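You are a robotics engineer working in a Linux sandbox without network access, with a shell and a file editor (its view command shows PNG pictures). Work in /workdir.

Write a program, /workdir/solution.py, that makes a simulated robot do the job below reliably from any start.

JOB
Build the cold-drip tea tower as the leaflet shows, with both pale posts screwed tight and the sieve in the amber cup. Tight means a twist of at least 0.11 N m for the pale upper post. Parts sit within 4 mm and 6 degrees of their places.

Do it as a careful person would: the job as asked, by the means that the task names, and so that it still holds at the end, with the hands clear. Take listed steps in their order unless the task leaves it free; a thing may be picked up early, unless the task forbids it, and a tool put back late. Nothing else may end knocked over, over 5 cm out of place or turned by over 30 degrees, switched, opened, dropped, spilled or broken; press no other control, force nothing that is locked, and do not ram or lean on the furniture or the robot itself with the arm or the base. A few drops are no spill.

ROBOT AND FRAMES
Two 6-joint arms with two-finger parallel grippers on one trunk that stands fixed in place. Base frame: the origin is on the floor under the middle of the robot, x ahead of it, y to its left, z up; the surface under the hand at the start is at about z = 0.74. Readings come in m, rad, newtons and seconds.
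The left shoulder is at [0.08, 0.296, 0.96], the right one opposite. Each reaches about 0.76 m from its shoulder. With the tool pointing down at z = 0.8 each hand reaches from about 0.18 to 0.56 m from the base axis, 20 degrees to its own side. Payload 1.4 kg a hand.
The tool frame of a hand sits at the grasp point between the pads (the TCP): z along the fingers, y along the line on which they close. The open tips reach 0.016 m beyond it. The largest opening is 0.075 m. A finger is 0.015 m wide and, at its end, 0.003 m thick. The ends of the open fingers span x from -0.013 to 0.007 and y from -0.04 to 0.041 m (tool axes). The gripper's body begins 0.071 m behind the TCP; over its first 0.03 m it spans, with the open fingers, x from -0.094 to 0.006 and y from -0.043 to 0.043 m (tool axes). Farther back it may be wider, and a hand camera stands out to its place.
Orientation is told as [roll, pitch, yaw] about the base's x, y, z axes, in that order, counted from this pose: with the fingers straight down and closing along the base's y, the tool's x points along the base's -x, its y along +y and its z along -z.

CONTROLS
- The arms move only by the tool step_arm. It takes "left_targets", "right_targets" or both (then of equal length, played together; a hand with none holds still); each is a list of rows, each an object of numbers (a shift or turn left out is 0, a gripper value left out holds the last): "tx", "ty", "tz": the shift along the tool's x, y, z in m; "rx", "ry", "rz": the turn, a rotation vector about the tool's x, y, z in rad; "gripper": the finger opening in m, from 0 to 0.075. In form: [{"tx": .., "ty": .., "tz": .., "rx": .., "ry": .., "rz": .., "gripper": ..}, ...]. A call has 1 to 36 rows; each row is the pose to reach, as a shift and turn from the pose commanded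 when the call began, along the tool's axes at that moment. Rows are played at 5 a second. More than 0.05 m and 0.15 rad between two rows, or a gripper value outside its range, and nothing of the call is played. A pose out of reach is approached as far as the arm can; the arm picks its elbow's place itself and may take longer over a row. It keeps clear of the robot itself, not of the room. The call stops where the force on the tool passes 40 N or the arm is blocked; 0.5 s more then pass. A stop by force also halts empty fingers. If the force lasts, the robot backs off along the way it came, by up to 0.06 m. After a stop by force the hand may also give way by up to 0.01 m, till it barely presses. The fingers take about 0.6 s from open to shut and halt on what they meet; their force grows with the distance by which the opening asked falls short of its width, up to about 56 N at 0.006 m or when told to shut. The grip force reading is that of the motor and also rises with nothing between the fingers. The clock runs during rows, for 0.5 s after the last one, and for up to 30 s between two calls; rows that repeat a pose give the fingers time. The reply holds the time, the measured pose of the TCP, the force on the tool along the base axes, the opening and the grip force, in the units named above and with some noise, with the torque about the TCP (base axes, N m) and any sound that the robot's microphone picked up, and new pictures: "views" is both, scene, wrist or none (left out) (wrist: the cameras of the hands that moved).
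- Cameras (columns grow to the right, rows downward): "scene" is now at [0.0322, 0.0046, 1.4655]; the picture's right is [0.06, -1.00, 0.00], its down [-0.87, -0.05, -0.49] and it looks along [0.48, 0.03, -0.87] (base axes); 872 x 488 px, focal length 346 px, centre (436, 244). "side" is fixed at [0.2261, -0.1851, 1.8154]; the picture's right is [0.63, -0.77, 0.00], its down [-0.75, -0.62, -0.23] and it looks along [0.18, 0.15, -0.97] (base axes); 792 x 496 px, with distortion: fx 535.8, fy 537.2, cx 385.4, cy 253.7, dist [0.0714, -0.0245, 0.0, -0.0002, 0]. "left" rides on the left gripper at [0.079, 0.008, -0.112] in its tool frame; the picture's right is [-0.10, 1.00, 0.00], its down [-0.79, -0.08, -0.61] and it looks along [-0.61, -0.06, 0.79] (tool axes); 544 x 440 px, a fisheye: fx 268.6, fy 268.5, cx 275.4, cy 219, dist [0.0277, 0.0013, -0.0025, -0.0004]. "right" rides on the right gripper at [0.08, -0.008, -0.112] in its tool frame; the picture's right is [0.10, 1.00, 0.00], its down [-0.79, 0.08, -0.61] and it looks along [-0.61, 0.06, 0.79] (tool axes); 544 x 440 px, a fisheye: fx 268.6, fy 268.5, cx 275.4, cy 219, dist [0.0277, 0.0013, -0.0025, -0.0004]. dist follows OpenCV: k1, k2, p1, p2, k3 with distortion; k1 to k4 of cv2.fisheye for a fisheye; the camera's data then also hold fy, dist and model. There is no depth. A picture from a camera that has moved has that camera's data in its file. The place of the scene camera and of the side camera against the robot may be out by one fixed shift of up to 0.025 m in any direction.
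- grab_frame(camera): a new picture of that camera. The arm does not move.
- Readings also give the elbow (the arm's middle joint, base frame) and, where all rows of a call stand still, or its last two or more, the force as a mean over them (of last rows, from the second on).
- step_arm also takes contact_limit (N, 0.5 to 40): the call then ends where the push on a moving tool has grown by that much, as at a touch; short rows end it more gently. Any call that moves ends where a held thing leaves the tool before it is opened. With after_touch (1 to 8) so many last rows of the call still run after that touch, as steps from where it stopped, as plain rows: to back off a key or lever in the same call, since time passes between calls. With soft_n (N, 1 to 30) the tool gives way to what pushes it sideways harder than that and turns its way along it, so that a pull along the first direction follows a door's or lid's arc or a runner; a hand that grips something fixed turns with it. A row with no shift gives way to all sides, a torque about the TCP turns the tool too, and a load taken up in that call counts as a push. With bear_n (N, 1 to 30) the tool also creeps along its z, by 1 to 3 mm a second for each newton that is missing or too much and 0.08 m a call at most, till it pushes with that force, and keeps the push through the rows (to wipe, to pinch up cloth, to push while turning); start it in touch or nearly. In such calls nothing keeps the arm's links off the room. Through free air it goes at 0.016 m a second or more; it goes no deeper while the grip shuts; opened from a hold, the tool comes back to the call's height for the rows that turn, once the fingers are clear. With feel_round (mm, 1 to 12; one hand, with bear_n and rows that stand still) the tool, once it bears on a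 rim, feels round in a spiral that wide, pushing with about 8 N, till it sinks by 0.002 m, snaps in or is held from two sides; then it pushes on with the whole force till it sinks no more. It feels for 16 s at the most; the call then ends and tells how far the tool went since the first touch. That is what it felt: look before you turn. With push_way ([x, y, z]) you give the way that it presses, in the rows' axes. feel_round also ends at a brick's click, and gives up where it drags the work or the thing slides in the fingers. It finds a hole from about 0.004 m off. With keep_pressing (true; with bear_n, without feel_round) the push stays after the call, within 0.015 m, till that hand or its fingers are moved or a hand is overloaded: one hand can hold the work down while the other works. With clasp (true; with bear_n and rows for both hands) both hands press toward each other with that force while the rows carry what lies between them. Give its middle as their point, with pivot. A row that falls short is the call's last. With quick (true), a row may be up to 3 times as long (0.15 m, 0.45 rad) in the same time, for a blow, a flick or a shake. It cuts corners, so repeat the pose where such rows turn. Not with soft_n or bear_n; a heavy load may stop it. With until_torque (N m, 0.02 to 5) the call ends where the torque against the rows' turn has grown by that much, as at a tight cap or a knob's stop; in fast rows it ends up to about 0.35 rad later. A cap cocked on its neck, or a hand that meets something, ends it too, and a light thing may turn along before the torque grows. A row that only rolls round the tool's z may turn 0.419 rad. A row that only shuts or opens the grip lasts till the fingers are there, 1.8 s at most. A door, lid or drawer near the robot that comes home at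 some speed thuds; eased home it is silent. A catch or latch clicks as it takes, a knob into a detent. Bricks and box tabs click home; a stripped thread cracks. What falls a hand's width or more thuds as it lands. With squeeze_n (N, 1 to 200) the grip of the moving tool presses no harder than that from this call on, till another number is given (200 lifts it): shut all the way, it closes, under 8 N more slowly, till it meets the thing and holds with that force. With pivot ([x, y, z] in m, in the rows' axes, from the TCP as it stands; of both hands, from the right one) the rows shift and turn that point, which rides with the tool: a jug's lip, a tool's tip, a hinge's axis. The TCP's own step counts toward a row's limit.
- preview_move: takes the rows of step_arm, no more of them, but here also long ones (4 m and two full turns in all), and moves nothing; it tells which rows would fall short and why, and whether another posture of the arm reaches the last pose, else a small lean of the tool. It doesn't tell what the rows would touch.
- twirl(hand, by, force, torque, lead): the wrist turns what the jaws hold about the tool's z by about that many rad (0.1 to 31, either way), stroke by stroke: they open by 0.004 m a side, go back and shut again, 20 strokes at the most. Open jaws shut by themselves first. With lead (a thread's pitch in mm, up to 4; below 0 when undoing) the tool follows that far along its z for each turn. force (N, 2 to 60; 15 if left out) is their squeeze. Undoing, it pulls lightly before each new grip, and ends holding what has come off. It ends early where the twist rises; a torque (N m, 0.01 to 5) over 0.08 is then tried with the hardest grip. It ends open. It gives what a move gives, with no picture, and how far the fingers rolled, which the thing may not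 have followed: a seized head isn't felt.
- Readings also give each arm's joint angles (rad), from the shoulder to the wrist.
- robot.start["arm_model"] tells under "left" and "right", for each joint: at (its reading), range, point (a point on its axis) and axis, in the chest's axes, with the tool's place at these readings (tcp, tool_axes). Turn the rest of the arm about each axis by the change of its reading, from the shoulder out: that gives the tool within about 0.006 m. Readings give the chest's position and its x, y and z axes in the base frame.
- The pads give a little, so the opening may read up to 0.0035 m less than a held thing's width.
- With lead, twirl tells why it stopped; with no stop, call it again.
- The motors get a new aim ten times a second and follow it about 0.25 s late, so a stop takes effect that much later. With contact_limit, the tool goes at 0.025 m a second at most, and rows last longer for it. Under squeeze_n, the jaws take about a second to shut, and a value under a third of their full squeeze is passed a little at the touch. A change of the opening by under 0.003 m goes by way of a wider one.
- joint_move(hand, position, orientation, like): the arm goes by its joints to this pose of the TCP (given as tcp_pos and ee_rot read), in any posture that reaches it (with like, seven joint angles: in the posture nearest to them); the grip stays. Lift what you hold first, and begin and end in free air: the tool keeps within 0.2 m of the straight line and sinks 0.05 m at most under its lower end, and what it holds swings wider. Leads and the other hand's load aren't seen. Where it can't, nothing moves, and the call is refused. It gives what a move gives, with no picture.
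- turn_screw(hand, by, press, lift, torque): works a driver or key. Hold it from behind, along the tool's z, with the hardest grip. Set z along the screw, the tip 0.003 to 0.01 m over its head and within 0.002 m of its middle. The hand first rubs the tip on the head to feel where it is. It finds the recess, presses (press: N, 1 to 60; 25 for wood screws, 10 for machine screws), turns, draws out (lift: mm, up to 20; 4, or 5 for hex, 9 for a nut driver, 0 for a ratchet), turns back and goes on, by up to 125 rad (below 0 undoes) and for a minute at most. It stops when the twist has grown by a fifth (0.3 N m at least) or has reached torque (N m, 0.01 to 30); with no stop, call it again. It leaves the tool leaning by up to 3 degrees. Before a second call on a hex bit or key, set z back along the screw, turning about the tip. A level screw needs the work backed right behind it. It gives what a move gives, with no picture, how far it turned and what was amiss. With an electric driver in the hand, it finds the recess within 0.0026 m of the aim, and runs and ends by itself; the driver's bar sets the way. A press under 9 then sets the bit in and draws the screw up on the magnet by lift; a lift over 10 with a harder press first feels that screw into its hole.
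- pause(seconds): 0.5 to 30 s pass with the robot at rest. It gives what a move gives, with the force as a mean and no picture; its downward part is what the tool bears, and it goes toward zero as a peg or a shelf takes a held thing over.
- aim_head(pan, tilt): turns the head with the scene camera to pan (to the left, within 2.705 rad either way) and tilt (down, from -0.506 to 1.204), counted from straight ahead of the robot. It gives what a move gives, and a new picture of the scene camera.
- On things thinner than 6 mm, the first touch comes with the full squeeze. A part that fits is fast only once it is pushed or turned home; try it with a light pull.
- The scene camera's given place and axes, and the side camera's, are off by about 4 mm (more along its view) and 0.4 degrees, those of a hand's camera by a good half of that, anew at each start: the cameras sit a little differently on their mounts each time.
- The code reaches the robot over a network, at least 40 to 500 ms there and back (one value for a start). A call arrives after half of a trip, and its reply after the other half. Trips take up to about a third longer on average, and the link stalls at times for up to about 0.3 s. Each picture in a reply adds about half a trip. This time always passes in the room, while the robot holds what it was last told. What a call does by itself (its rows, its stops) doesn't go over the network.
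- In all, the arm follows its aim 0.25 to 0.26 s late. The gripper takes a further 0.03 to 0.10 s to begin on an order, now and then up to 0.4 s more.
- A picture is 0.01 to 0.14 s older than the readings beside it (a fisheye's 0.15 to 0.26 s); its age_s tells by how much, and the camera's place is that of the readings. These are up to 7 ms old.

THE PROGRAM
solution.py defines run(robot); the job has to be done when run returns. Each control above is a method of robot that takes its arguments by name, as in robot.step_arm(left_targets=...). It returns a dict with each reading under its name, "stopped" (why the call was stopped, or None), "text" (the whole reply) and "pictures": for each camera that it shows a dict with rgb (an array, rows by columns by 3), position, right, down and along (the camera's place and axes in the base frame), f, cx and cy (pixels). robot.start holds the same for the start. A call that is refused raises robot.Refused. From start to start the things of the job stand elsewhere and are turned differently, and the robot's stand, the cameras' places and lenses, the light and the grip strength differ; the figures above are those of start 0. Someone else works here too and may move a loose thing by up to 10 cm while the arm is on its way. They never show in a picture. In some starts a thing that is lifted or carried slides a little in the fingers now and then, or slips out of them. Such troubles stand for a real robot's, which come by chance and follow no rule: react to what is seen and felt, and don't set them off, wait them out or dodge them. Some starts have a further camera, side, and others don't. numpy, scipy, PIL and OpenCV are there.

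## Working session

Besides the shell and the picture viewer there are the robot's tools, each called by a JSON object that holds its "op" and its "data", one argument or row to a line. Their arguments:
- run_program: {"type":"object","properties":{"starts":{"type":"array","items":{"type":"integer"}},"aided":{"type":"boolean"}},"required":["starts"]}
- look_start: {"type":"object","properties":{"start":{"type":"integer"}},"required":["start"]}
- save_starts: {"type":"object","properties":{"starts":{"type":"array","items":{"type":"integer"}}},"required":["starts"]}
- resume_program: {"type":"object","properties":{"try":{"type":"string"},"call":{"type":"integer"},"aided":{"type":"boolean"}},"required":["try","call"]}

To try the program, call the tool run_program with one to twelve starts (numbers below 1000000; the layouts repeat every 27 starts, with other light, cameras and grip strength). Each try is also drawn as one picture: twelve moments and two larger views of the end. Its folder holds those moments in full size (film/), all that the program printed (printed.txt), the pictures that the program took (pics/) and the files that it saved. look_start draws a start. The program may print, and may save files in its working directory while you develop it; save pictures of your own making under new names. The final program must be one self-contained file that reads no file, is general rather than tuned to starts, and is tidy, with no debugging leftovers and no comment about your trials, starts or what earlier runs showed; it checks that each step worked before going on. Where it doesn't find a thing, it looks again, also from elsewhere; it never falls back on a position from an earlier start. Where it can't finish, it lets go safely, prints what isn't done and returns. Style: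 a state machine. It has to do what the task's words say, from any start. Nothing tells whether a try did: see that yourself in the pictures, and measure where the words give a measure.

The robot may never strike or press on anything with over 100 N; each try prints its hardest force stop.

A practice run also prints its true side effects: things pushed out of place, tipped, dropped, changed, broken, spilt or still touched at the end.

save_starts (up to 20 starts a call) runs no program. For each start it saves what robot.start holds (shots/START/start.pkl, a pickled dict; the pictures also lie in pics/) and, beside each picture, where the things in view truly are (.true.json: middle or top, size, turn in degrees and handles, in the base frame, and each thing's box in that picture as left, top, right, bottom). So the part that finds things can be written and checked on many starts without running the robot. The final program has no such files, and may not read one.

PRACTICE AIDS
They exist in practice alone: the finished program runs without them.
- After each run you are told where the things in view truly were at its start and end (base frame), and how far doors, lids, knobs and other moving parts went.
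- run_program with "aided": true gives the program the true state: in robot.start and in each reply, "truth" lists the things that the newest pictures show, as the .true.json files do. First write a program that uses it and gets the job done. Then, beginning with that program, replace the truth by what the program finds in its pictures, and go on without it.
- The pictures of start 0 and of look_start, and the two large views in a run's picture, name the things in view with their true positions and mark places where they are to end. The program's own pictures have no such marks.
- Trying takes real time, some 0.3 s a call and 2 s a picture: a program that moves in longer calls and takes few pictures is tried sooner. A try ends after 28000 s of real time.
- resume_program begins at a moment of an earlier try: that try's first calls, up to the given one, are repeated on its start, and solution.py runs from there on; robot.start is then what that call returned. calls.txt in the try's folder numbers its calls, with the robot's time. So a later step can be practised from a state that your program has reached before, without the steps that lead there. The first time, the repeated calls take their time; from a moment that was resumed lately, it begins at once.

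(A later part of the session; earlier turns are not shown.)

```bash
cd /workdir; grep -E "INJECT|TRUTH|find |plan|TROUBLE|SET_ASIDE|held|stop |inspect" runs/028_start500/log.txt | awk '/INJECT drop/{p=1} p' | cut -c1-150 | uniq -f3 | head -110
```

```text
c1551 p442 t2715 INJECT drop first dark post [0.422 0.340 0.938]
c1552 p442 t2717 TROUBLE Trouble('the dark post slipped')
c1558 p442 t2722 find dark post 0.704 True ([0.399 0.274 0.758] 90.3)
c1560 p446 t2735 TROUBLE Trouble('not where it was: pale post')
c1566 p446 t2741 find pale post 0.491 False ([0.903 0.284 0.750] 89.5)
c1570 p449 t2759 find pale post 0.504 False ([0.808 0.496 0.749] 92.1)
c1574 p452 t2777 find pale post 0.506 False ([0.808 0.493 0.749] 92)
c1580 p455 t2802 find pale post 0.454 False ([0.570 0.706 0.752] 91.1)
c1584 p458 t2818 find pale post 0.45 False False
c1590 p461 t2841 find pale post 0.477 False ([0.785 0.279 0.748] 91.6)
c1595 p464 t2863 find pale post 0.45 False False
c1600 p467 t2883 find pale post 0.455 False ([0.667 0.698 0.754] 89.5)
c1604 p470 t2900 find pale post 0.454 False ([0.670 0.695 0.750] 92.3)
c1609 p473 t2922 find pale post 0.488 False ([0.872 0.325 0.753] 91.8)
c1613 p476 t2938 find pale post 0.481 False ([0.967 0.534 0.750] 88.2)
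c1617 p479 t2955 find pale post 0.481 False ([0.968 0.534 0.750] 88.5)
c1622 p482 t2979 find pale post 0.45 False False
c1629 p489 t3025 plan left -0.411 30 0.021 False
c1634 p491 t3034 TROUBLE Trouble('not where it was: pale post')
c1640 p491 t3040 find pale post 0.537 False ([0.815 0.706 0.752] 88.3)
c1644 p494 t3061 find pale post 0.497 False ([0.816 0.705 0.750] 89)
c1650 p497 t3087 find pale post 0.454 False ([0.816 0.706 0.750] 90.3)
c1656 p500 t3113 find pale post 0.454 False ([0.874 0.327 0.753] 90.4)
c1660 p503 t3132 find pale post 0.507 False ([0.874 0.339 0.752] 90.2)
c1665 p506 t3152 find pale post 0.45 False False
c1675 p512 t3197 find pale post 0.539 False ([0.533 0.100 0.751] 89.2)
c1680 p515 t3219 find pale post 0.45 False False
c1687 p522 t3262 plan left -0.372 30 0.021 False
c1704 p527 t3290 held 0.0201 [1.7 -0.0 -0.9 mm -0.0 0.5 -0.1 deg]
c1704 p527 t3290 STATE SET_ASIDE first dark post
c1705 p527 t3303 TRUTH dark lower post [0.310 -0.012 0.824] off 313 tilt 2 yaw 165
c1723 p531 t3322 inspect True [-105.5 -129.8 -9.0 mm -0.5 -0.3 -17.2 deg]
c1725 p532 t3323 plan left -0.377 15 0.021 False
c1742 p537 t3348 held 0.0205 [-1.1 0.0 -0.3 mm 0.2 -0.5 2.0 deg]
c1742 p537 t3348 STATE SET_ASIDE first dark post
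c1759 p541 t3381 inspect True [-95.6 -112.8 -7.3 mm 0.4 0.6 170.8 deg]
c1761 p542 t3383 plan left -0.39 0 0.021 False
c1778 p547 t3409 held 0.0201 [-0.5 -0.1 -0.5 mm 0.1 0.3 0.0 deg]
c1778 p547 t3409 STATE SET_ASIDE first dark post
c1795 p551 t3433 inspect True [-123.8 -114.2 -7.9 mm -0.1 0.2 157.5 deg]
c1797 p552 t3435 plan left -0.397 30 0.021 False
c1814 p557 t3459 held 0.0202 [0.9 0.2 -0.5 mm 0.1 -0.5 -0.4 deg]
c1814 p557 t3459 STATE SET_ASIDE first dark post
c1830 p561 t3484 inspect True [-113.1 -117.6 -8.9 mm -0.2 1.0 143.2 deg]
c1832 p562 t3486 plan left -0.32 30 0.021 False
c1849 p567 t3507 held 0.0203 [0.4 0.1 -1.5 mm -0.8 -0.7 0.4 deg]
c1849 p567 t3507 STATE SET_ASIDE first dark post
c1865 p571 t3533 inspect True [-80.2 -132.6 -9.0 mm -0.3 1.0 162.8 deg]
c1867 p572 t3535 plan left -0.371 30 0.021 False
c1884 p577 t3556 held 0.0205 [-0.4 0.2 0.2 mm 0.5 -0.4 -0.0 deg]
c1884 p577 t3556 STATE SET_ASIDE first dark post
c1885 p577 t3567 TRUTH dark lower post [0.490 0.143 0.824] off 177 tilt 0 yaw 33
c1901 p581 t3584 TROUBLE Trouble('not where it was: pale post')
c1907 p581 t3590 find pale post 0.45 False False
c1913 p584 t3618 find pale post 0.527 False ([0.871 -0.422 0.742] 91.2)
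c1917 p587 t3640 find pale post 0.653 True ([0.423 0.202 0.760] 83.9)
c1919 p591 t3658 plan left -0.408 15 0.021 False
c1938 p596 t3684 held 0.0204 [-0.3 -0.1 3.3 mm -0.2 0.2 -0.2 deg]
c1947 p600 t3700 TROUBLE Trouble('not where it was: pale post')
c1954 p601 t3709 find pale post 0.45 False False
c1959 p604 t3734 find pale post 0.457 False ([0.620 -0.149 0.750] 91.9)
c1964 p607 t3755 find pale post 0.494 False ([0.872 0.294 0.752] 89)
c1968 p610 t3776 find pale post 0.48 False ([0.869 0.272 0.754] 87.4)
c1973 p613 t3797 find pale post 0.646 True ([0.451 0.257 0.760] 88.3)
c2000 p624 t3843 inspect True [-0.0 0.4 0.0 mm -0.5 0.1 -179.5 deg]
c2002 p625 t3846 plan left -2.57 75 0.021 False
c2019 p630 t3871 held 0.0204 [0.8 -7.4 3.3 mm -42.8 -0.3 12.2 deg]
c2019 p630 t3871 STATE SET_ASIDE second dark post
c2020 p630 t3882 TRUTH dark lower post [0.256 0.459 0.022] off 772 tilt 88 yaw 151
c2020 p630 t3882 stop step_arm thud
c2020 p630 t3882 INJECT drop second dark post [0.248 0.262 0.848]
c2021 p630 t3883 TRUTH dark lower post [0.253 0.459 0.011] off 11.4 tilt 90 yaw 149
c2021 p630 t3883 TROUBLE Trouble('the dark post slipped')
c2027 p630 t3888 find dark post 0.698 True ([0.408 0.109 0.808] 0.446)
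c2029 p634 t3906 plan left -inf 0 0.021 False
c2029 p634 t3906 TROUBLE Trouble('no grasp brings the second dark post to its place')
c2035 p634 t3911 find dark post 0.552 False ([0.350 0.152 0.747] 93)
c2040 p637 t3934 find dark post 0.611 True ([0.408 0.109 0.810] 0.357)
c2042 p641 t3953 plan left -1.54 35 0.021 False
c2060 p646 t3981 held 0.0203 [1.1 -0.1 -1.1 mm -1.5 0.4 -1.0 deg]
c2086 p654 t4024 inspect True [0.1 0.1 0.2 mm -0.2 -0.1 -0.4 deg]
c2088 p655 t4027 plan left -0.43 15 0.0595 False
c2105 p660 t4054 held 0.0587 [0.0 -0.0 0.7 mm -0.0 0.1 0.1 deg]
c2107 p660 t4064 INJECT drop lower yoke [0.409 0.291 0.845]
c2108 p660 t4066 TROUBLE Trouble('the yoke slipped')
c2114 p660 t4070 find yoke 0.723 True ([0.405 0.338 0.763] 17.9)
c2116 p664 t4082 plan left -0.33 15 0.0595 False
c2133 p669 t4106 held 0.0582 [-0.9 -0.1 -1.2 mm 0.4 -2.4 0.5 deg]
c2161 p677 t4146 inspect False [-0.8 -0.9 0.6 mm -0.2 0.0 -0.5 deg]
c2161 p677 t4146 TROUBLE Trouble('the yoke does not show where it was put')
c2166 p677 t4152 find yoke 0.772 True ([0.349 0.106 0.840] 13.3)
c2168 p681 t4163 plan left -0.268 30 0.0595 False
c2185 p686 t4185 held 0.0589 [-0.0 0.0 -1.1 mm 0.3 0.1 0.1 deg]
c2209 p692 t4234 TRUTH dark lower post [0.112 0.110 0.351] off 491 tilt 14 yaw -95
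c2209 p692 t4234 TRUTH wooden yoke [0.110 0.110 0.652] off 305 tilt 54 yaw -173
c2210 p692 t4236 TRUTH dark lower post [0.145 0.464 0.011] off 108 tilt 90 yaw -170
c2210 p692 t4236 TRUTH wooden yoke [-0.300 0.355 0.030] off 784 tilt 90 yaw -120
c2210 p692 t4236 stop step_arm thud, thud, thud, thud
c2213 p694 t4237 TROUBLE Trouble('not where it was: yoke')
c2218 p694 t4244 find yoke 0.45 False False
c2254 p717 t4362 plan left -2.92 105 0.021 True
c2271 p722 t4391 held 0.0205 [-0.6 -0.1 0.8 mm 0.4 -0.1 1.0 deg]
c2271 p722 t4391 STATE SET_ASIDE first pale post
c2272 p722 t4395 INJECT drop first pale post [0.471 0.196 0.824]
c2273 p722 t4396 TROUBLE Trouble('the pale post slipped')
c2279 p722 t4401 find pale post 0.45 False False
c2301 p734 t4499 find pale post 0.471 False ([0.857 0.125 0.758] 82.8)
c2306 p737 t4525 find pale post 0.48 False ([0.818 0.705 0.747] 96.5)
c2310 p740 t4543 find pale post 0.503 False ([0.814 0.708 0.751] 90.7)
c2315 p743 t4564 find pale post 0.45 False False
```

```bash
cd /workdir; ls; wc -l mod/*.py; cat stub.py; nproc; free -g
```

```text
__pycache__
an1.py
an10.py
an11.py
an12.py
an13.py
an14.py
an15.py
an16.py
an17.py
an18.py
an19.py
an2.py
an20.py
an21.py
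an22.py
an23.py
an24.py
an25.py
an26.py
an27.py
an28.py
an29.py
an3.py
an30.py
an31.py
an32.py
an33.py
an34.py
an4.py
an5.py
an6.py
an7.py
an8.py
an9.py
build.py
built.py
crop.py
dev.py
devkit.py
devrun.py
dims.json
edit.py
exp1.py
exp2.py
exp3.py
exp4.py
exp5.py
exp6.py
exp7.py
exp8.py
fake.py
fing.py
fing2.py
inject.json
kin0.py
leaflets.py
lie.py
meas.py
meas0.py
mod
mod_0720
mod_1230
mod_1310
mod_run021
mod_run025
mod_run027
mont.py
old
ov.py
pics
runs
shots
showp.py
shw.py
solution.py
src
start0
stub.py
sv.py
tab.py
tmp
   158 mod/a_geometry.py
   192 mod/b_parts.py
   188 mod/b_shapes.py
   190 mod/c_belief.py
   254 mod/d_search.py
   257 mod/d_vision.py
    78 mod/dims.py
   289 mod/e_plan.py
   123 mod/f_motion.py
   357 mod/g_skills.py
   201 mod/h_states.py
  2287 total
import os; os.environ['OMP_NUM_THREADS']=os.environ['OPENBLAS_NUM_THREADS']='1'
import sys; sys.path.insert(0,'/workdir')
from devkit import run
2
               total        used        free      shared  buff/cache   available
Mem:               3           0           3           0           0           3
Swap:              0           0           0
```

```bash
cd /workdir; cat mod/h_states.py
```

```text
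from g_skills import *

# ---------------------------------------------------------------- the state machine

State = enum.Enum("State", "START SURVEY CHOOSE TAKE DELIVER SET_ASIDE INSPECT SCREW RECOVER GIVE_UP FINISH DONE")
PATIENCE = 14
ROOMY = -2.5
# Until the leaflet is found, the hands keep out of the far side of the table.
UNSEEN = Shape("unseen", opaque=False).solid(740, 1010, half=(150, 400), at=(730, -150))


class Job(Skills):
    """Each state is the method of the same name, which gives the next state."""

    def __init__(self, robot):
        super().__init__(robot)
        self.todo, self.failures, self.eyes = list(STEPS), 0, []
        self.plan = self.stopover = self.trouble = None

    def run(self):
        state = State.START
        while state is not State.DONE:
            log("STATE", state.name, self.todo and self.todo[0].name)
            try:
                state = getattr(self, state.name.lower())()
            except (Trouble, ValueError) as trouble:
                self.trouble, self.failures = trouble, self.failures + 1
                log("TROUBLE", repr(trouble))
                state = State.RECOVER if self.failures < PATIENCE else State.GIVE_UP

    def holder(self):
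        return next((hand for hand in self.hands if hand.held), None)

    def start(self):
        """Calibrates the hands' cameras and takes up the lookout."""
        scene = self.scene
        for hand in self.hands:
            scene.find_mount(hand, View(self.arms.robot.start["pictures"][hand.side], hand.camera))
        for shape in (*LARGE, RACK, STAND, *SMALL):
            self.doubt(scene.add(shape.name, shape))
        self.built["plinth"] = scene.things[0]
        scene.add("unseen", UNSEEN).put(np.eye(4), spread(0, 0, 0, 0))
        picture = self.arms.call("aim_head", pan=0.08, tilt=1.0)["pictures"]["scene"]
        scene.head.put(picture_pose(picture), spread(14, 14, 0.5, 0.5))
        for hand in self.hands:
            self.park(hand)
        return State.SURVEY

    def survey(self):
        """Looks for the doubted things, from further and nearer viewpoints as long as some are left."""
        scene, visited = self.scene, []
        lately = {thing: thing.world() for thing in self.doubted if thing.known()}
        while self.doubted:
            self.search()
            if any(t.shape is LEAFLET for t in scene.placed()):
                scene.things = [t for t in scene.things if t.shape is not UNSEEN]
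            if len(visited) > 14 or not self.look_further(visited):
                break
        for thing, T in lately.items():
            if not thing.known():
                thing.put(T, spread(4, 2, 1, 4))
        self.doubted.clear()
        if not self.built["plinth"].known():
            self.doubt(self.built["plinth"])
            self.failures += PATIENCE // 2
            raise Trouble("the plinth is not to be found")
        return State.DELIVER if self.holder() else State.CHOOSE

    def choose(self):
        """Picks the part, the hand and the grasp for the next step, by way of a stopover if need be."""
        if not self.todo:
            return State.FINISH
        step, scene = self.todo[0], self.scene
        if step.name in self.built:
            return State.SCREW
        self.glance()
        scene.slack = min(0.2 * self.failures, 0.7)
        goal, rise = self.goal(step), step.entry + 0.02
        parts = [t for t in self.loose() if t.shape is step.shape]
        if not parts:
            for thing in scene.things:
                if not thing.known():
                    self.doubt(thing)
            self.failures += PATIENCE // 3
            raise Trouble(f"the {step.name} is not to be found")
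        for part in parts:
            if norm(middle(part.shape, part.world()) - middle(part.shape, goal)) < 0.03:
                parts = [part]
                if self.sits(part, step):
                    return self.accept(part, step)
        options = [take_option(scene, hand, part, part.world(), 0.03 * self.failures) for part in parts for hand in self.hands]
        self.plan, self.stopover = max((transfer(scene, o, goal, rise) for o in options), key=lambda plan: plan.rating), None
        rating = self.plan.rating
        if rating < ROOMY:
            able = [option for option in options if np.isfinite(option.ratings.max())]
            part = max(options, key=lambda option: option.ratings.max()).part
            for T in free_places(scene, self.built["plinth"], part, 32 * bool(able)):
                plan = max((transfer(scene, o, T, 0.02) for o in able if o.part is part), key=lambda plan: plan.rating)
                if plan.rating > rating + 1 and (total := plan.rating + onward(scene, plan.part, T, goal, rise)) > rating:
                    self.plan, self.stopover, rating = plan, T, total
        log("plan", self.plan.hand.side, rating, lean(self.plan.grasp @ pose(DOWN, np.zeros(3))) / DEG, self.plan.width, self.stopover is not None)
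        if not np.isfinite(rating):
            for part in parts:
                self.doubt(part)
            raise Trouble(f"no grasp brings the {step.name} to its place")
        return State.TAKE

    def take(self):
        self.pick_up(self.plan)
        return State.DELIVER

    def deliver(self):
        """Puts the held part in its place in the tower, if it is held so that it can go there."""
        hand, step = self.holder(), self.todo[0]
        rating, _ = delivery(self.scene, hand, self.goal(step), step.entry + 0.02)
        if self.stopover is not None or not np.isfinite(rating) or self.failures % 4 == 3:
            return State.SET_ASIDE
        self.eyes = self.place(hand, step)
        self.release(hand)
        return State.INSPECT

    def set_aside(self):
        """Puts the held part down where it can be taken in a better way."""
        hand, step, plinth = self.holder(), self.todo[0], self.built["plinth"]
        part, places = hand.held, [self.stopover] if self.stopover is not None else []
        self.stopover = None
        if not places or not np.isfinite(delivery(self.scene, hand, places[0], 0.02)[0]):
            rated = [(delivery(self.scene, hand, T, 0.02)[0], T) for T in free_places(self.scene, plinth, part, 100)]
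            rated = [(rating + max(onward(self.scene, part, T, self.goal(step), step.entry + 0.02), -9), T)
                     for rating, T in sorted(rated, key=lambda pair: -pair[0])[:12]]
            places = [T for rating, T in sorted(rated, key=lambda pair: -pair[0]) if np.isfinite(rating)]
        if not places:
            raise Trouble(f"there is no place to put down the {part.name}")
        self.eyes = self.place(hand, Step("stopover", part.shape, ("plinth",), inv(plinth.world()) @ places[0], 0.0))
        self.release(hand)
        return State.INSPECT

    def inspect(self):
        """Sees where the part has come to rest."""
        part, step = self.plan.part, self.todo[0]
        shown = self.look(self.eyes, [part])
        log("inspect", part in shown, between(self.goal(step), part.world()))
        if part not in shown:
            self.doubt(part)
            raise Trouble(f"the {part.name} does not show where it was put")
        return self.accept(part, step) if self.sits(part, step) else State.CHOOSE

    def sits(self, part, step):
        """Whether a part is in a step's place; a pale post may also be screwed down some way."""
        miss = inv(self.goal(step)) @ part.world()
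        turned = abs(wrap(heading(miss), 2 * np.pi / part.shape.fold)) if part.shape.fold < WAYS else 0
        lowest = -8 * MM if part.shape is PALE_POST else -2.6 * MM
        return norm(miss[:2, 3]) < 3.2 * MM and lowest < miss[2, 3] < 2.6 * MM and max(lean(miss), turned) < 4 * DEG

    def accept(self, part, step):
        self.built[step.name] = part.attach(self.built["plinth"])
        return State.SCREW if step.shape is PALE_POST else self.advance()

    def advance(self):
        print(f"done: {self.todo.pop(0).name}")
        self.failures = 0
        return State.CHOOSE

    def screw(self):
        step = self.todo[0]
        self.tighten(self.built[step.name], self.built[step.on[0]])
        return self.advance()

    def recover(self):
        """Waits for things to come to rest, notes a part that has left the fingers and gets the hands free."""
        print(f"trouble: {self.trouble}")
        self.arms.call("pause", seconds=2.0)
        if self.todo and self.built.get(self.todo[0].name) in self.doubted:
            del self.built[self.todo[0].name]
        for hand in self.hands:
            if hand.held and hand.gap < EMPTY:
                part, hand.held, self.stopover = hand.held, None, None
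                self.doubt(part, self.goal(self.todo[0]))
                part.base = part.parent = None
            self.withdraw(hand)
        if hand := self.holder():
            self.look([hand])
            self.find_in_hand(hand)
        return State.SURVEY

    def give_up(self):
        """Puts down what is held and takes the hands away."""
        print(f"not done: {', '.join(step.name for step in self.todo) or 'clearing the hands'} ({self.trouble})")
        for action in (self.recover, lambda: self.holder() and self.set_aside(), self.finish):
            with contextlib.suppress(Trouble, ValueError):
                action()
        return State.DONE

    def finish(self):
        for hand in self.hands:
            self.stow(hand)
        return State.DONE


def run(robot):
    Job(robot).run()
```

```bash
cd /workdir; cat mod/g_skills.py
```

```text
from f_motion import *

# ---------------------------------------------------------------- looking for things and handling parts

BUMP = 22
PITCH = 1.5 * MM / (2 * np.pi)
TIGHT = 0.2
LARGE = (PLINTH, BOARD, BOARD, LEAFLET, YOKE, YOKE, DARK_POST, DARK_POST)
SMALL = (FLASK, CUP, PALE_POST, PALE_POST, BEAKER, SIEVE, LID)
SWEEP = [np.array([x, y, TABLE]) for x in (0.33, 0.6) for y in (-0.32, 0, 0.32, 0.58)]


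class Skills:
    """What the robot can do, each with its own checks; a check that fails raises Trouble."""

    def __init__(self, robot):
        self.scene = Scene(robot.start)
        self.arms = Arms(robot, self.scene)
        self.hands = list(self.scene.hands.values())
        self.built, self.doubted, self.alarms, self.views = {}, {}, {}, []

    def goal(self, step):
        """Where a step's part belongs, going by where its supports are now."""
        places = [self.built[name].world() @ step.at for name in step.on]
        if len(places) == 1:
            return places[0]
        a, b = (T[:3, 3] for T in places)
        return shift(*(a + b) / 2) @ turn(2, np.arctan2(a[1] - b[1], a[0] - b[0]))

    def loose(self):
        """The parts that lie somewhere outside the tower."""
        used = [*self.built.values(), *(hand.held for hand in self.hands)]
        return [t for t in self.scene.placed() if t not in used and any(t.shape is step.shape for step in STEPS)]

    # Looking

    def doubt(self, thing, *hints):
        """Notes that a thing has to be looked for, first where it was believed to be and at the hinted poses."""
        self.doubted[thing] = [thing.world(), *hints] if thing.known() else list(hints)

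    def check(self, views, things):
        """Fits things to views, in a wider window if they don't show at once; gives those that show.

        Raises Trouble if things that can be moved are in plain sight but don't show, once for a camera and a place.
        """
        fits, shown, moved = self.scene.observe(views, things), set(), []
        for thing in things:
            seen = [view for view in views if (thing, view) in fits]
            plain = tuple(view.camera for view in seen if fits[thing, view].share > 0.55)
            excess = max((fits[thing, view].quality for view in seen), default=0) - thing.shape.good_fit
            if excess < 0 and plain and (thing in self.loose() or thing.shape is PLINTH):
                thing.loosen(spread(4, 1.5, 1, 3))
                fits.update(self.scene.observe(seen, [thing]))
                excess = max(fits[thing, view].quality for view in seen) - thing.shape.good_fit
                log("again", thing.name, excess)
                if excess < -0.14 and norm(self.alarms.get((thing, plain), 0) - thing.world()[:3, 3]) > 0.008:
                    self.alarms[thing, plain] = thing.world()[:3, 3]
                    self.doubt(thing)
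                    moved.append(thing.name)
            if excess > 0:
                shown.add(thing)
        log("fits", views, fits)
        if moved:
            raise Trouble(f"not where it was: {', '.join(moved)}")
        return shown

    def look(self, hands, wanted=()):
        """Corrects the belief by the wanted things and what else these hands see near them; gives what shows."""
        self.views = self.arms.views([hand.camera for hand in hands])
        eyes = np.array([hand.camera.world()[:3, 3] for hand in hands])
        near = [t for t in self.scene.placed() if t not in wanted and not isinstance(t.parent, Hand)
                and norm(eyes - t.world()[:3, 3]).min() < 0.35]
        return self.check(self.views, [*wanted, *sorted(near, key=lambda t: t.shape in (BOARD, LEAFLET))])

    def glance(self):
        """Checks from the head that things are still where they were, without correcting the belief."""
        belief, things = self.scene.belief, [self.built["plinth"], *self.loose()]
        views = self.arms.views([self.scene.head])
        before = belief.mean.copy(), belief.cov.copy()
        for thing in things:
            thing.loosen(spread(2, 1, 0.5, 1.5))
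        try:
            self.check(views, things)
        finally:
            belief.mean, belief.cov = before

    def search(self):
        """Looks for the doubted things in new pictures from all cameras, the large ones first from the head."""
        scene = self.scene
        views = self.arms.views([scene.head] + [hand.camera for hand in self.hands])
        searches = [Search(scene, view) for view in views]

        def seek(things, searches):
            for thing in things:
                if mount_fixture(scene, views, thing) if thing.shape in (RACK, STAND) \
                        else find(scene, searches, thing, self.doubted[thing]):
                    del self.doubted[thing]
                else:
                    self.doubt(thing, *self.doubted[thing][-2:])

        for thing in self.doubted:
            thing.base = None
        if not self.built["plinth"].known():
            seek([t for t in self.doubted if t.shape in LARGE], searches[:1])
        for view in views[1:]:
            align(scene, view)
        seek(sorted(self.doubted, key=lambda t: t.shape not in FIXTURES), searches)
        scene.wall = max([scene.wall] + [middle(t.shape, t.world())[1] + 0.15 for t in self.loose() if t not in self.doubted])

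    def look_further(self, visited):
        """Sends the free hands to new viewpoints, over doubted things or over the table; tells whether any are left."""
        def fresh(spots):
            return [spot for spot in spots if all(norm(spot - other) > 0.03 for other in visited)]

        doubted = [t for t in self.doubted if t.shape not in (RACK, STAND)]
        spots = fresh(middle(t.shape, t.world()) for t in doubted if t.known())
        if len(spots) < len(doubted):
            lately = [T[:3, 3] for t in doubted for T in self.doubted[t]] or [SWEEP[1]]
            spots += sorted(fresh(SWEEP), key=lambda spot: cdist([spot], lately).min())
        free = [hand for hand in self.hands if not hand.held]
        for hand in free:
            for spot in spots:
                if hand is min(free, key=lambda h: norm(shoulder(h.side) - spot)):
                    visited.append(spot)
                    if self.overlook(hand, spot):
                        break
        return bool(spots)

    def overlook(self, hand, spot):
        """Brings a hand's camera to see a spot from above; tells whether it could."""
        points = spot + 0.03 * np.array([[0, 0, 0], [1, 0, 0], [-1, 0, 0], [0, 1, 0], [0, -1, 0], [0, 0, 1]])
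        places = viewpoints(self.scene, hand, points, lambda ways: -abs(ways[:, 2] - 0.8), (0.2, 0.32), HIGH)
        return any(self.arms.try_travel(hand, q, OPEN) for q in places[:2])

    def watch(self, hand, points, worker, poses):
        """Brings a hand's camera to see points from the side, clear of where the worker is and will be."""
        own = unit((poses[0] @ worker.camera.local())[:3, 3] - points.mean(0))
        centres, radii = Space(self.scene, worker, worker.gap + 0.02).spheres(worker.joints(np.array(poses)))
        reserved = [(centres.reshape(-1, 3), np.tile(radii, len(poses)))]

        def merit(ways):
            return -abs(ways @ own) - 2 * abs(ways[:, 2] - 0.35)

        places = viewpoints(self.scene, hand, points, merit, (0.13, 0.24), extra=reserved)
        return any(self.arms.try_travel(hand, q, OPEN) for q in places[:3])

    # Moving

    def park(self, hand):
        """Brings a hand to the side, from where its camera overlooks the table."""
        side = SIDE[hand.side]
        self.arms.travel(hand, hand.joints(tool_pose((0.26, 0.45 * side, 1.0), -0.45 * side, 0.4)))

    def stow(self, hand):
        side = SIDE[hand.side]
        self.arms.travel(hand, hand.joints(tool_pose((0.24, 0.46 * side, 0.99), 0.5 * side)))

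    def go(self, hand, poses, gap=None, above=False):
        """Travels to the first of the poses, or above it; the other hand makes way for all of them."""
        other, q = self.scene.other(hand), hand.joints(np.array(poses))
        if np.isnan(q).any():
            raise Trouble("a pose is out of reach")
        space = Space(self.scene, hand, gap or hand.gap + 0.02)
        centres, radii = space.spheres(np.vstack([np.linspace(hand.true_q(), q[0], 8)[2:], q]))
        others, sizes = space.others
        if (cdist(centres.reshape(-1, 3), others) - sizes - np.tile(radii, len(centres))[:, None]).min() < 0.035:
            self.stow(other)
        goal = Space(self.scene, hand, gap).climb(q[0]) if above else q[0]
        if not self.arms.try_travel(hand, goal, gap):
            self.stow(other)
            self.arms.travel(hand, goal, gap)

    def withdraw(self, hand):
        """Gets a hand out of a tight spot: up if it holds a part, else open and back along its fingers."""
        if not hand.held and hand.gap < OPEN - 0.01:
            self.arms.grip(hand, opening(hand.gap))
        space, T = Space(self.scene, hand, hand.gap), hand.world()
        if space.clearance(hand.true_q()) < 0.01:
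            back = np.linspace(0.01, 0.045 if hand.held else BACK_OFF, 6)
            way = shift(z=back) @ T if hand.held else T @ shift(z=-back)
            way = way[np.logical_and.accumulate(joint_room(hand.joints(way)) > 0.01)]
            if len(way):
                self.arms.line(hand, way[space.clearance(hand.joints(way)).argmax()], 0.008)

    # Handling

    def pick_up(self, plan):
        """Approaches a part under the eye of the hand's camera, grips it and lifts it."""
        hand, part, arms, gap = plan.hand, plan.part, self.arms, opening(plan.width)

        def tool(back):
            return part.world() @ plan.grasp @ shift(z=-back)

        self.go(hand, [tool(BACK_OFF), tool(0)], gap, above=True)
        self.glance()
        for backs in ((BACK_OFF,), (0.03,), (0.008, 0.0)):
            ribbed = part.shape in (DARK_POST, PALE_POST) and backs[0] == BACK_OFF
            part.loosen(spread(1, 0.5, 0.2, 1) + unsure((0, 0, 0), (0, 0, 8 * ribbed)), part.world())
            shown = self.look([hand], [part])
            log("approach", backs[0], part in shown, between(tool(0), hand.world()))
            if part not in shown and backs[0] < BACK_OFF:
                self.doubt(part)
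                raise Trouble(f"the {part.name} does not show")
            if not np.isfinite(access(self.scene, hand, part, part.world(), tool(0)[None], plan.width, 0.0)[0]):
                raise Trouble(f"the way to the {part.name} is not free")
            for back in backs:
                if arms.line(hand, tool(back), **({"contact_limit": BUMP} if back < 0.03 else {})):
                    self.doubt(part)
                    raise Trouble(f"the hand met something on its way to the {part.name}")
        for _ in range(3):
            short = tool(0)[:3, 3] - hand.world()[:3, 3]
            log("short", between(tool(0), hand.world()))
            if norm(short) < 1.8 * MM or arms.creep(hand, 0.7 * short):
                break
        miss = between(tool(0), hand.world()) * [1, 0, 1, 0, 1, 0]
        arms.grip(hand, 0, part.shape.squeeze)
        if abs(hand.gap - plan.width) > 0.005:
            self.doubt(part)
            raise Trouble(f"the {part.name} is not between the fingers")
        part.put(hand.world() @ inv(plan.grasp @ twist(miss)), unsure((1.2, 0.3, 1.2), (0.7, 2, 0.7)), hand, hand.world())
        part.loosen(spread(0, 0, 0, 2))
        hand.held = part
        if arms.line(hand, shift(z=LIFT) @ hand.world(), 0.008, contact_limit=BUMP):
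            raise Trouble(f"the {part.name} does not come up")
        self.look([hand])
        self.find_in_hand(hand)
        log("held", hand.gap, between(plan.grasp, inv(part.local())))

    def find_in_hand(self, hand):
        """Sees in the last views how a part sits in the fingers, where it may have slid."""
        part, belief = hand.held, self.scene.belief
        T, before, options = part.world(), (part.base, belief.mean, belief.cov), []
        square = part.shape is DARK_POST
        for slide, spin in [(1, 0), (6, 0)] + [(1, 45 * DEG)] * square:
            part.base, belief.mean, belief.cov = before[0], before[1].copy(), before[2].copy()
            if spin:
                part.put(T @ turn(2, spin), spread(1, 1, 1, 2), hand)
            part.loosen(unsure((slide, 0.2, slide), (0.3 * slide, 2 * slide, 0.3 * slide)), hand.world())
            fits = self.scene.observe(self.views, [part])
            quality = np.mean([fit.quality for fit in fits.values()] or 0)
            options.append((quality - 0.04 * (slide > 1) - 0.03 * (spin > 0), part.base, belief.mean, belief.cov))
        log("in hand", [option[0] for option in options])
        _, part.base, belief.mean, belief.cov = max(options, key=lambda option: option[0])

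    def place(self, hand, step):
        """Lowers the part in a hand into a step's place; gives the hands whose cameras see it."""
        part, arms, other, entry = hand.held, self.arms, self.scene.other(hand), step.entry
        rating, way = delivery(self.scene, hand, self.goal(step), entry + 0.02)
        if not np.isfinite(rating):
            raise Trouble(f"the {part.name} can't be put down as it is held")

        def tool(height):
            return shift(z=height) @ self.goal(step) @ way @ inv(part.local())

        def miss():
            return part.world()[:3, 3] - self.goal(step)[:3, 3]

        poses = [tool(entry + 0.022), tool(0), tool(0) @ shift(z=-BACK_OFF)]
        self.go(hand, poses)
        points = apply(self.goal(step) @ shift(z=entry / 2), part.shape.curves[::10, :3] * [1, 1, 0.3])
        eyes = [hand, other] if entry and self.watch(other, points, hand, poses) else [hand]
        supports = [self.built[name] for name in step.on]
        for _ in range(4):
            self.look(eyes, supports)
            self.find_in_hand(hand)
            if not np.isfinite(access(self.scene, hand, part, self.goal(step) @ way, tool(0)[None], hand.gap, entry)[0]):
                raise Trouble(f"the {part.name} has slid in the fingers")
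            arms.line(hand, tool(entry + 0.009), 0.005)
            part.loosen(unsure((1, 0.1, 1), (0.3, 2, 0.3)), hand.world())
            shown = self.look(eyes, supports + [part])
            if entry and shown.isdisjoint(self.built.values()):
                self.doubt(self.built["plinth"])
                raise Trouble("the tower does not show")
            arms.line(hand, tool(entry + 0.005), 0.005)
            log("above", [t in shown for t in supports + [part]], between(self.goal(step) @ way, part.world()))
            self.feed(hand, miss, entry)
            part.loosen(unsure((1.5, 0.2, 1.5), (0.5, 2, 0.5)), hand.world())
            for thing in self.built.values():
                thing.loosen(spread(0.5, 0, 0, 0.3) if thing.shape is PLINTH else spread(0.3, 0.2, 0.5, 0.5))
            self.look(eyes, supports + [part])
            log("seated", between(self.goal(step) @ way, part.world()))
            if miss()[2] < (max(3 * MM, entry / 3) if entry else 12 * MM):
                return eyes
            arms.line(hand, shift(z=entry + 0.014 - miss()[2]) @ hand.world(), 0.005)
        raise Trouble(f"the {part.name} does not go in")

    def feed(self, hand, miss, entry):
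        """Lowers a part in small steps and steers it; where it stalls, it presses lightly and feels round."""
        aim, stalls = miss()[2], 0
        trail = []  # dev
        for _ in range(30):
            aside, height = miss()[:2], miss()[2]
            if height < 0.7 * MM or height < 2.5 * MM and aim < 0.3 * MM or stalls > 7:
                break
            inside = height < entry - 3 * MM
            stride = 5 * MM if inside else np.clip(4 * MM - 2 * norm(aside), 0.5 * MM, 2 * MM)
            lower = max(aim - min(stride, height), height - (5 + 2 * (inside and not stalls) + 0.3 * stalls) * MM)
            probe = 0.5 * MM * np.sqrt(stalls) * turn(2, 2.4 * stalls)[:2, 0]
            if self.arms.creep(hand, [*(0.3 if inside else 0.7) * (probe - aside), lower - aim]):
                break
            aim = lower
            stalls = stalls + 1 if miss()[2] > max(aim + 3 * MM, height - 0.5 * MM) else 0
            trail.append("%.1f,%.1f,%.1f/%.1f" % (*miss() / MM, aim / MM))  # dev
        log("feed", *trail)

    def release(self, hand):
        """Lets go of a part and backs away from it."""
        part, hand.held = hand.held, None
        part.attach(None).loosen(spread(1, 1.5, 1.5, 2))
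        self.arms.grip(hand, opening(hand.gap))
        self.arms.line(hand, hand.world() @ shift(z=-BACK_OFF))

    def tighten(self, post, dark):
        """Turns a pale post down a dark one's stud, stroke by stroke, until the twist has stopped two strokes in a row."""
        arms = self.arms
        rating, hand, grasp, angle = stroke_plan(self.scene, post)
        log("screw", hand.side, rating, angle / DEG, lean(grasp @ pose(DOWN, np.zeros(3))) / DEG)
        if not np.isfinite(rating):
            raise Trouble("no hand can turn the pale post")
        gap, shares = opening(post.shape.widths[0]), np.linspace(0, 1, int(angle / 0.105) + 2)
        sweep = shift(z=-shares * angle * PITCH) @ turn(2, -shares * angle) @ grasp
        facing, stops = turn(2, heading(post.world())), 0

        def axis():
            return shift(*post.world()[:3, 3]) @ facing

        def height():
            post.loosen(spread(0.5, 0.5, 0.5, 5))
            shown = self.look([hand], [dark, post])
            log("post", dark in shown, post in shown, between(dark.world(), post.world()))
            if post not in shown:
                self.doubt(post)
                raise Trouble("the pale post does not show on its stud")
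            return between(dark.world(), post.world())[2] - SCREWED_DOWN

        self.go(hand, [axis() @ grasp @ shift(z=-BACK_OFF), *axis() @ sweep[::3]], gap)
        self.look([hand], [dark, post])
        arms.line(hand, axis() @ grasp @ shift(z=-0.015))
        for stroke in range(int(5.5 * 2 * np.pi / angle) + 2):
            if stroke % 3 == 0 and not stops:
                height()
                arms.line(hand, axis() @ grasp)
            stopped = arms.follow(hand, hand.joints(axis() @ sweep[1:]), 0, True, until_torque=TIGHT, squeeze_n=25)
            turned = -heading(inv(axis()) @ hand.world() @ inv(grasp) @ turn(2, angle / 2)) + angle / 2
            log("stroke", turned / DEG, arms.reply[hand.side + "_ft_torque"][2], hand.gap, stopped)
            if hand.gap < EMPTY or stopped and "torque" not in stopped:
                raise Trouble(f"a stroke on the pale post went wrong ({stopped})")
            stops = stops + 1 if stopped else 0
            post.put(post.world() @ shift(z=-turned * PITCH) @ turn(2, wrap(-turned, np.pi / 4)), spread(0.3, 0.3, 0.3, 2), dark)
            if stopped:
                arms.grip(hand, gap)
            if stops == 2:
                break
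            arms.follow(hand, hand.joints(axis() @ sweep[shares * angle < turned][::-1]), gap, not stopped)
        arms.line(hand, hand.world() @ shift(z=-BACK_OFF))
        if stops < 2 or height() > 1.5 * MM:
            raise Trouble("the pale post is not screwed down")
```

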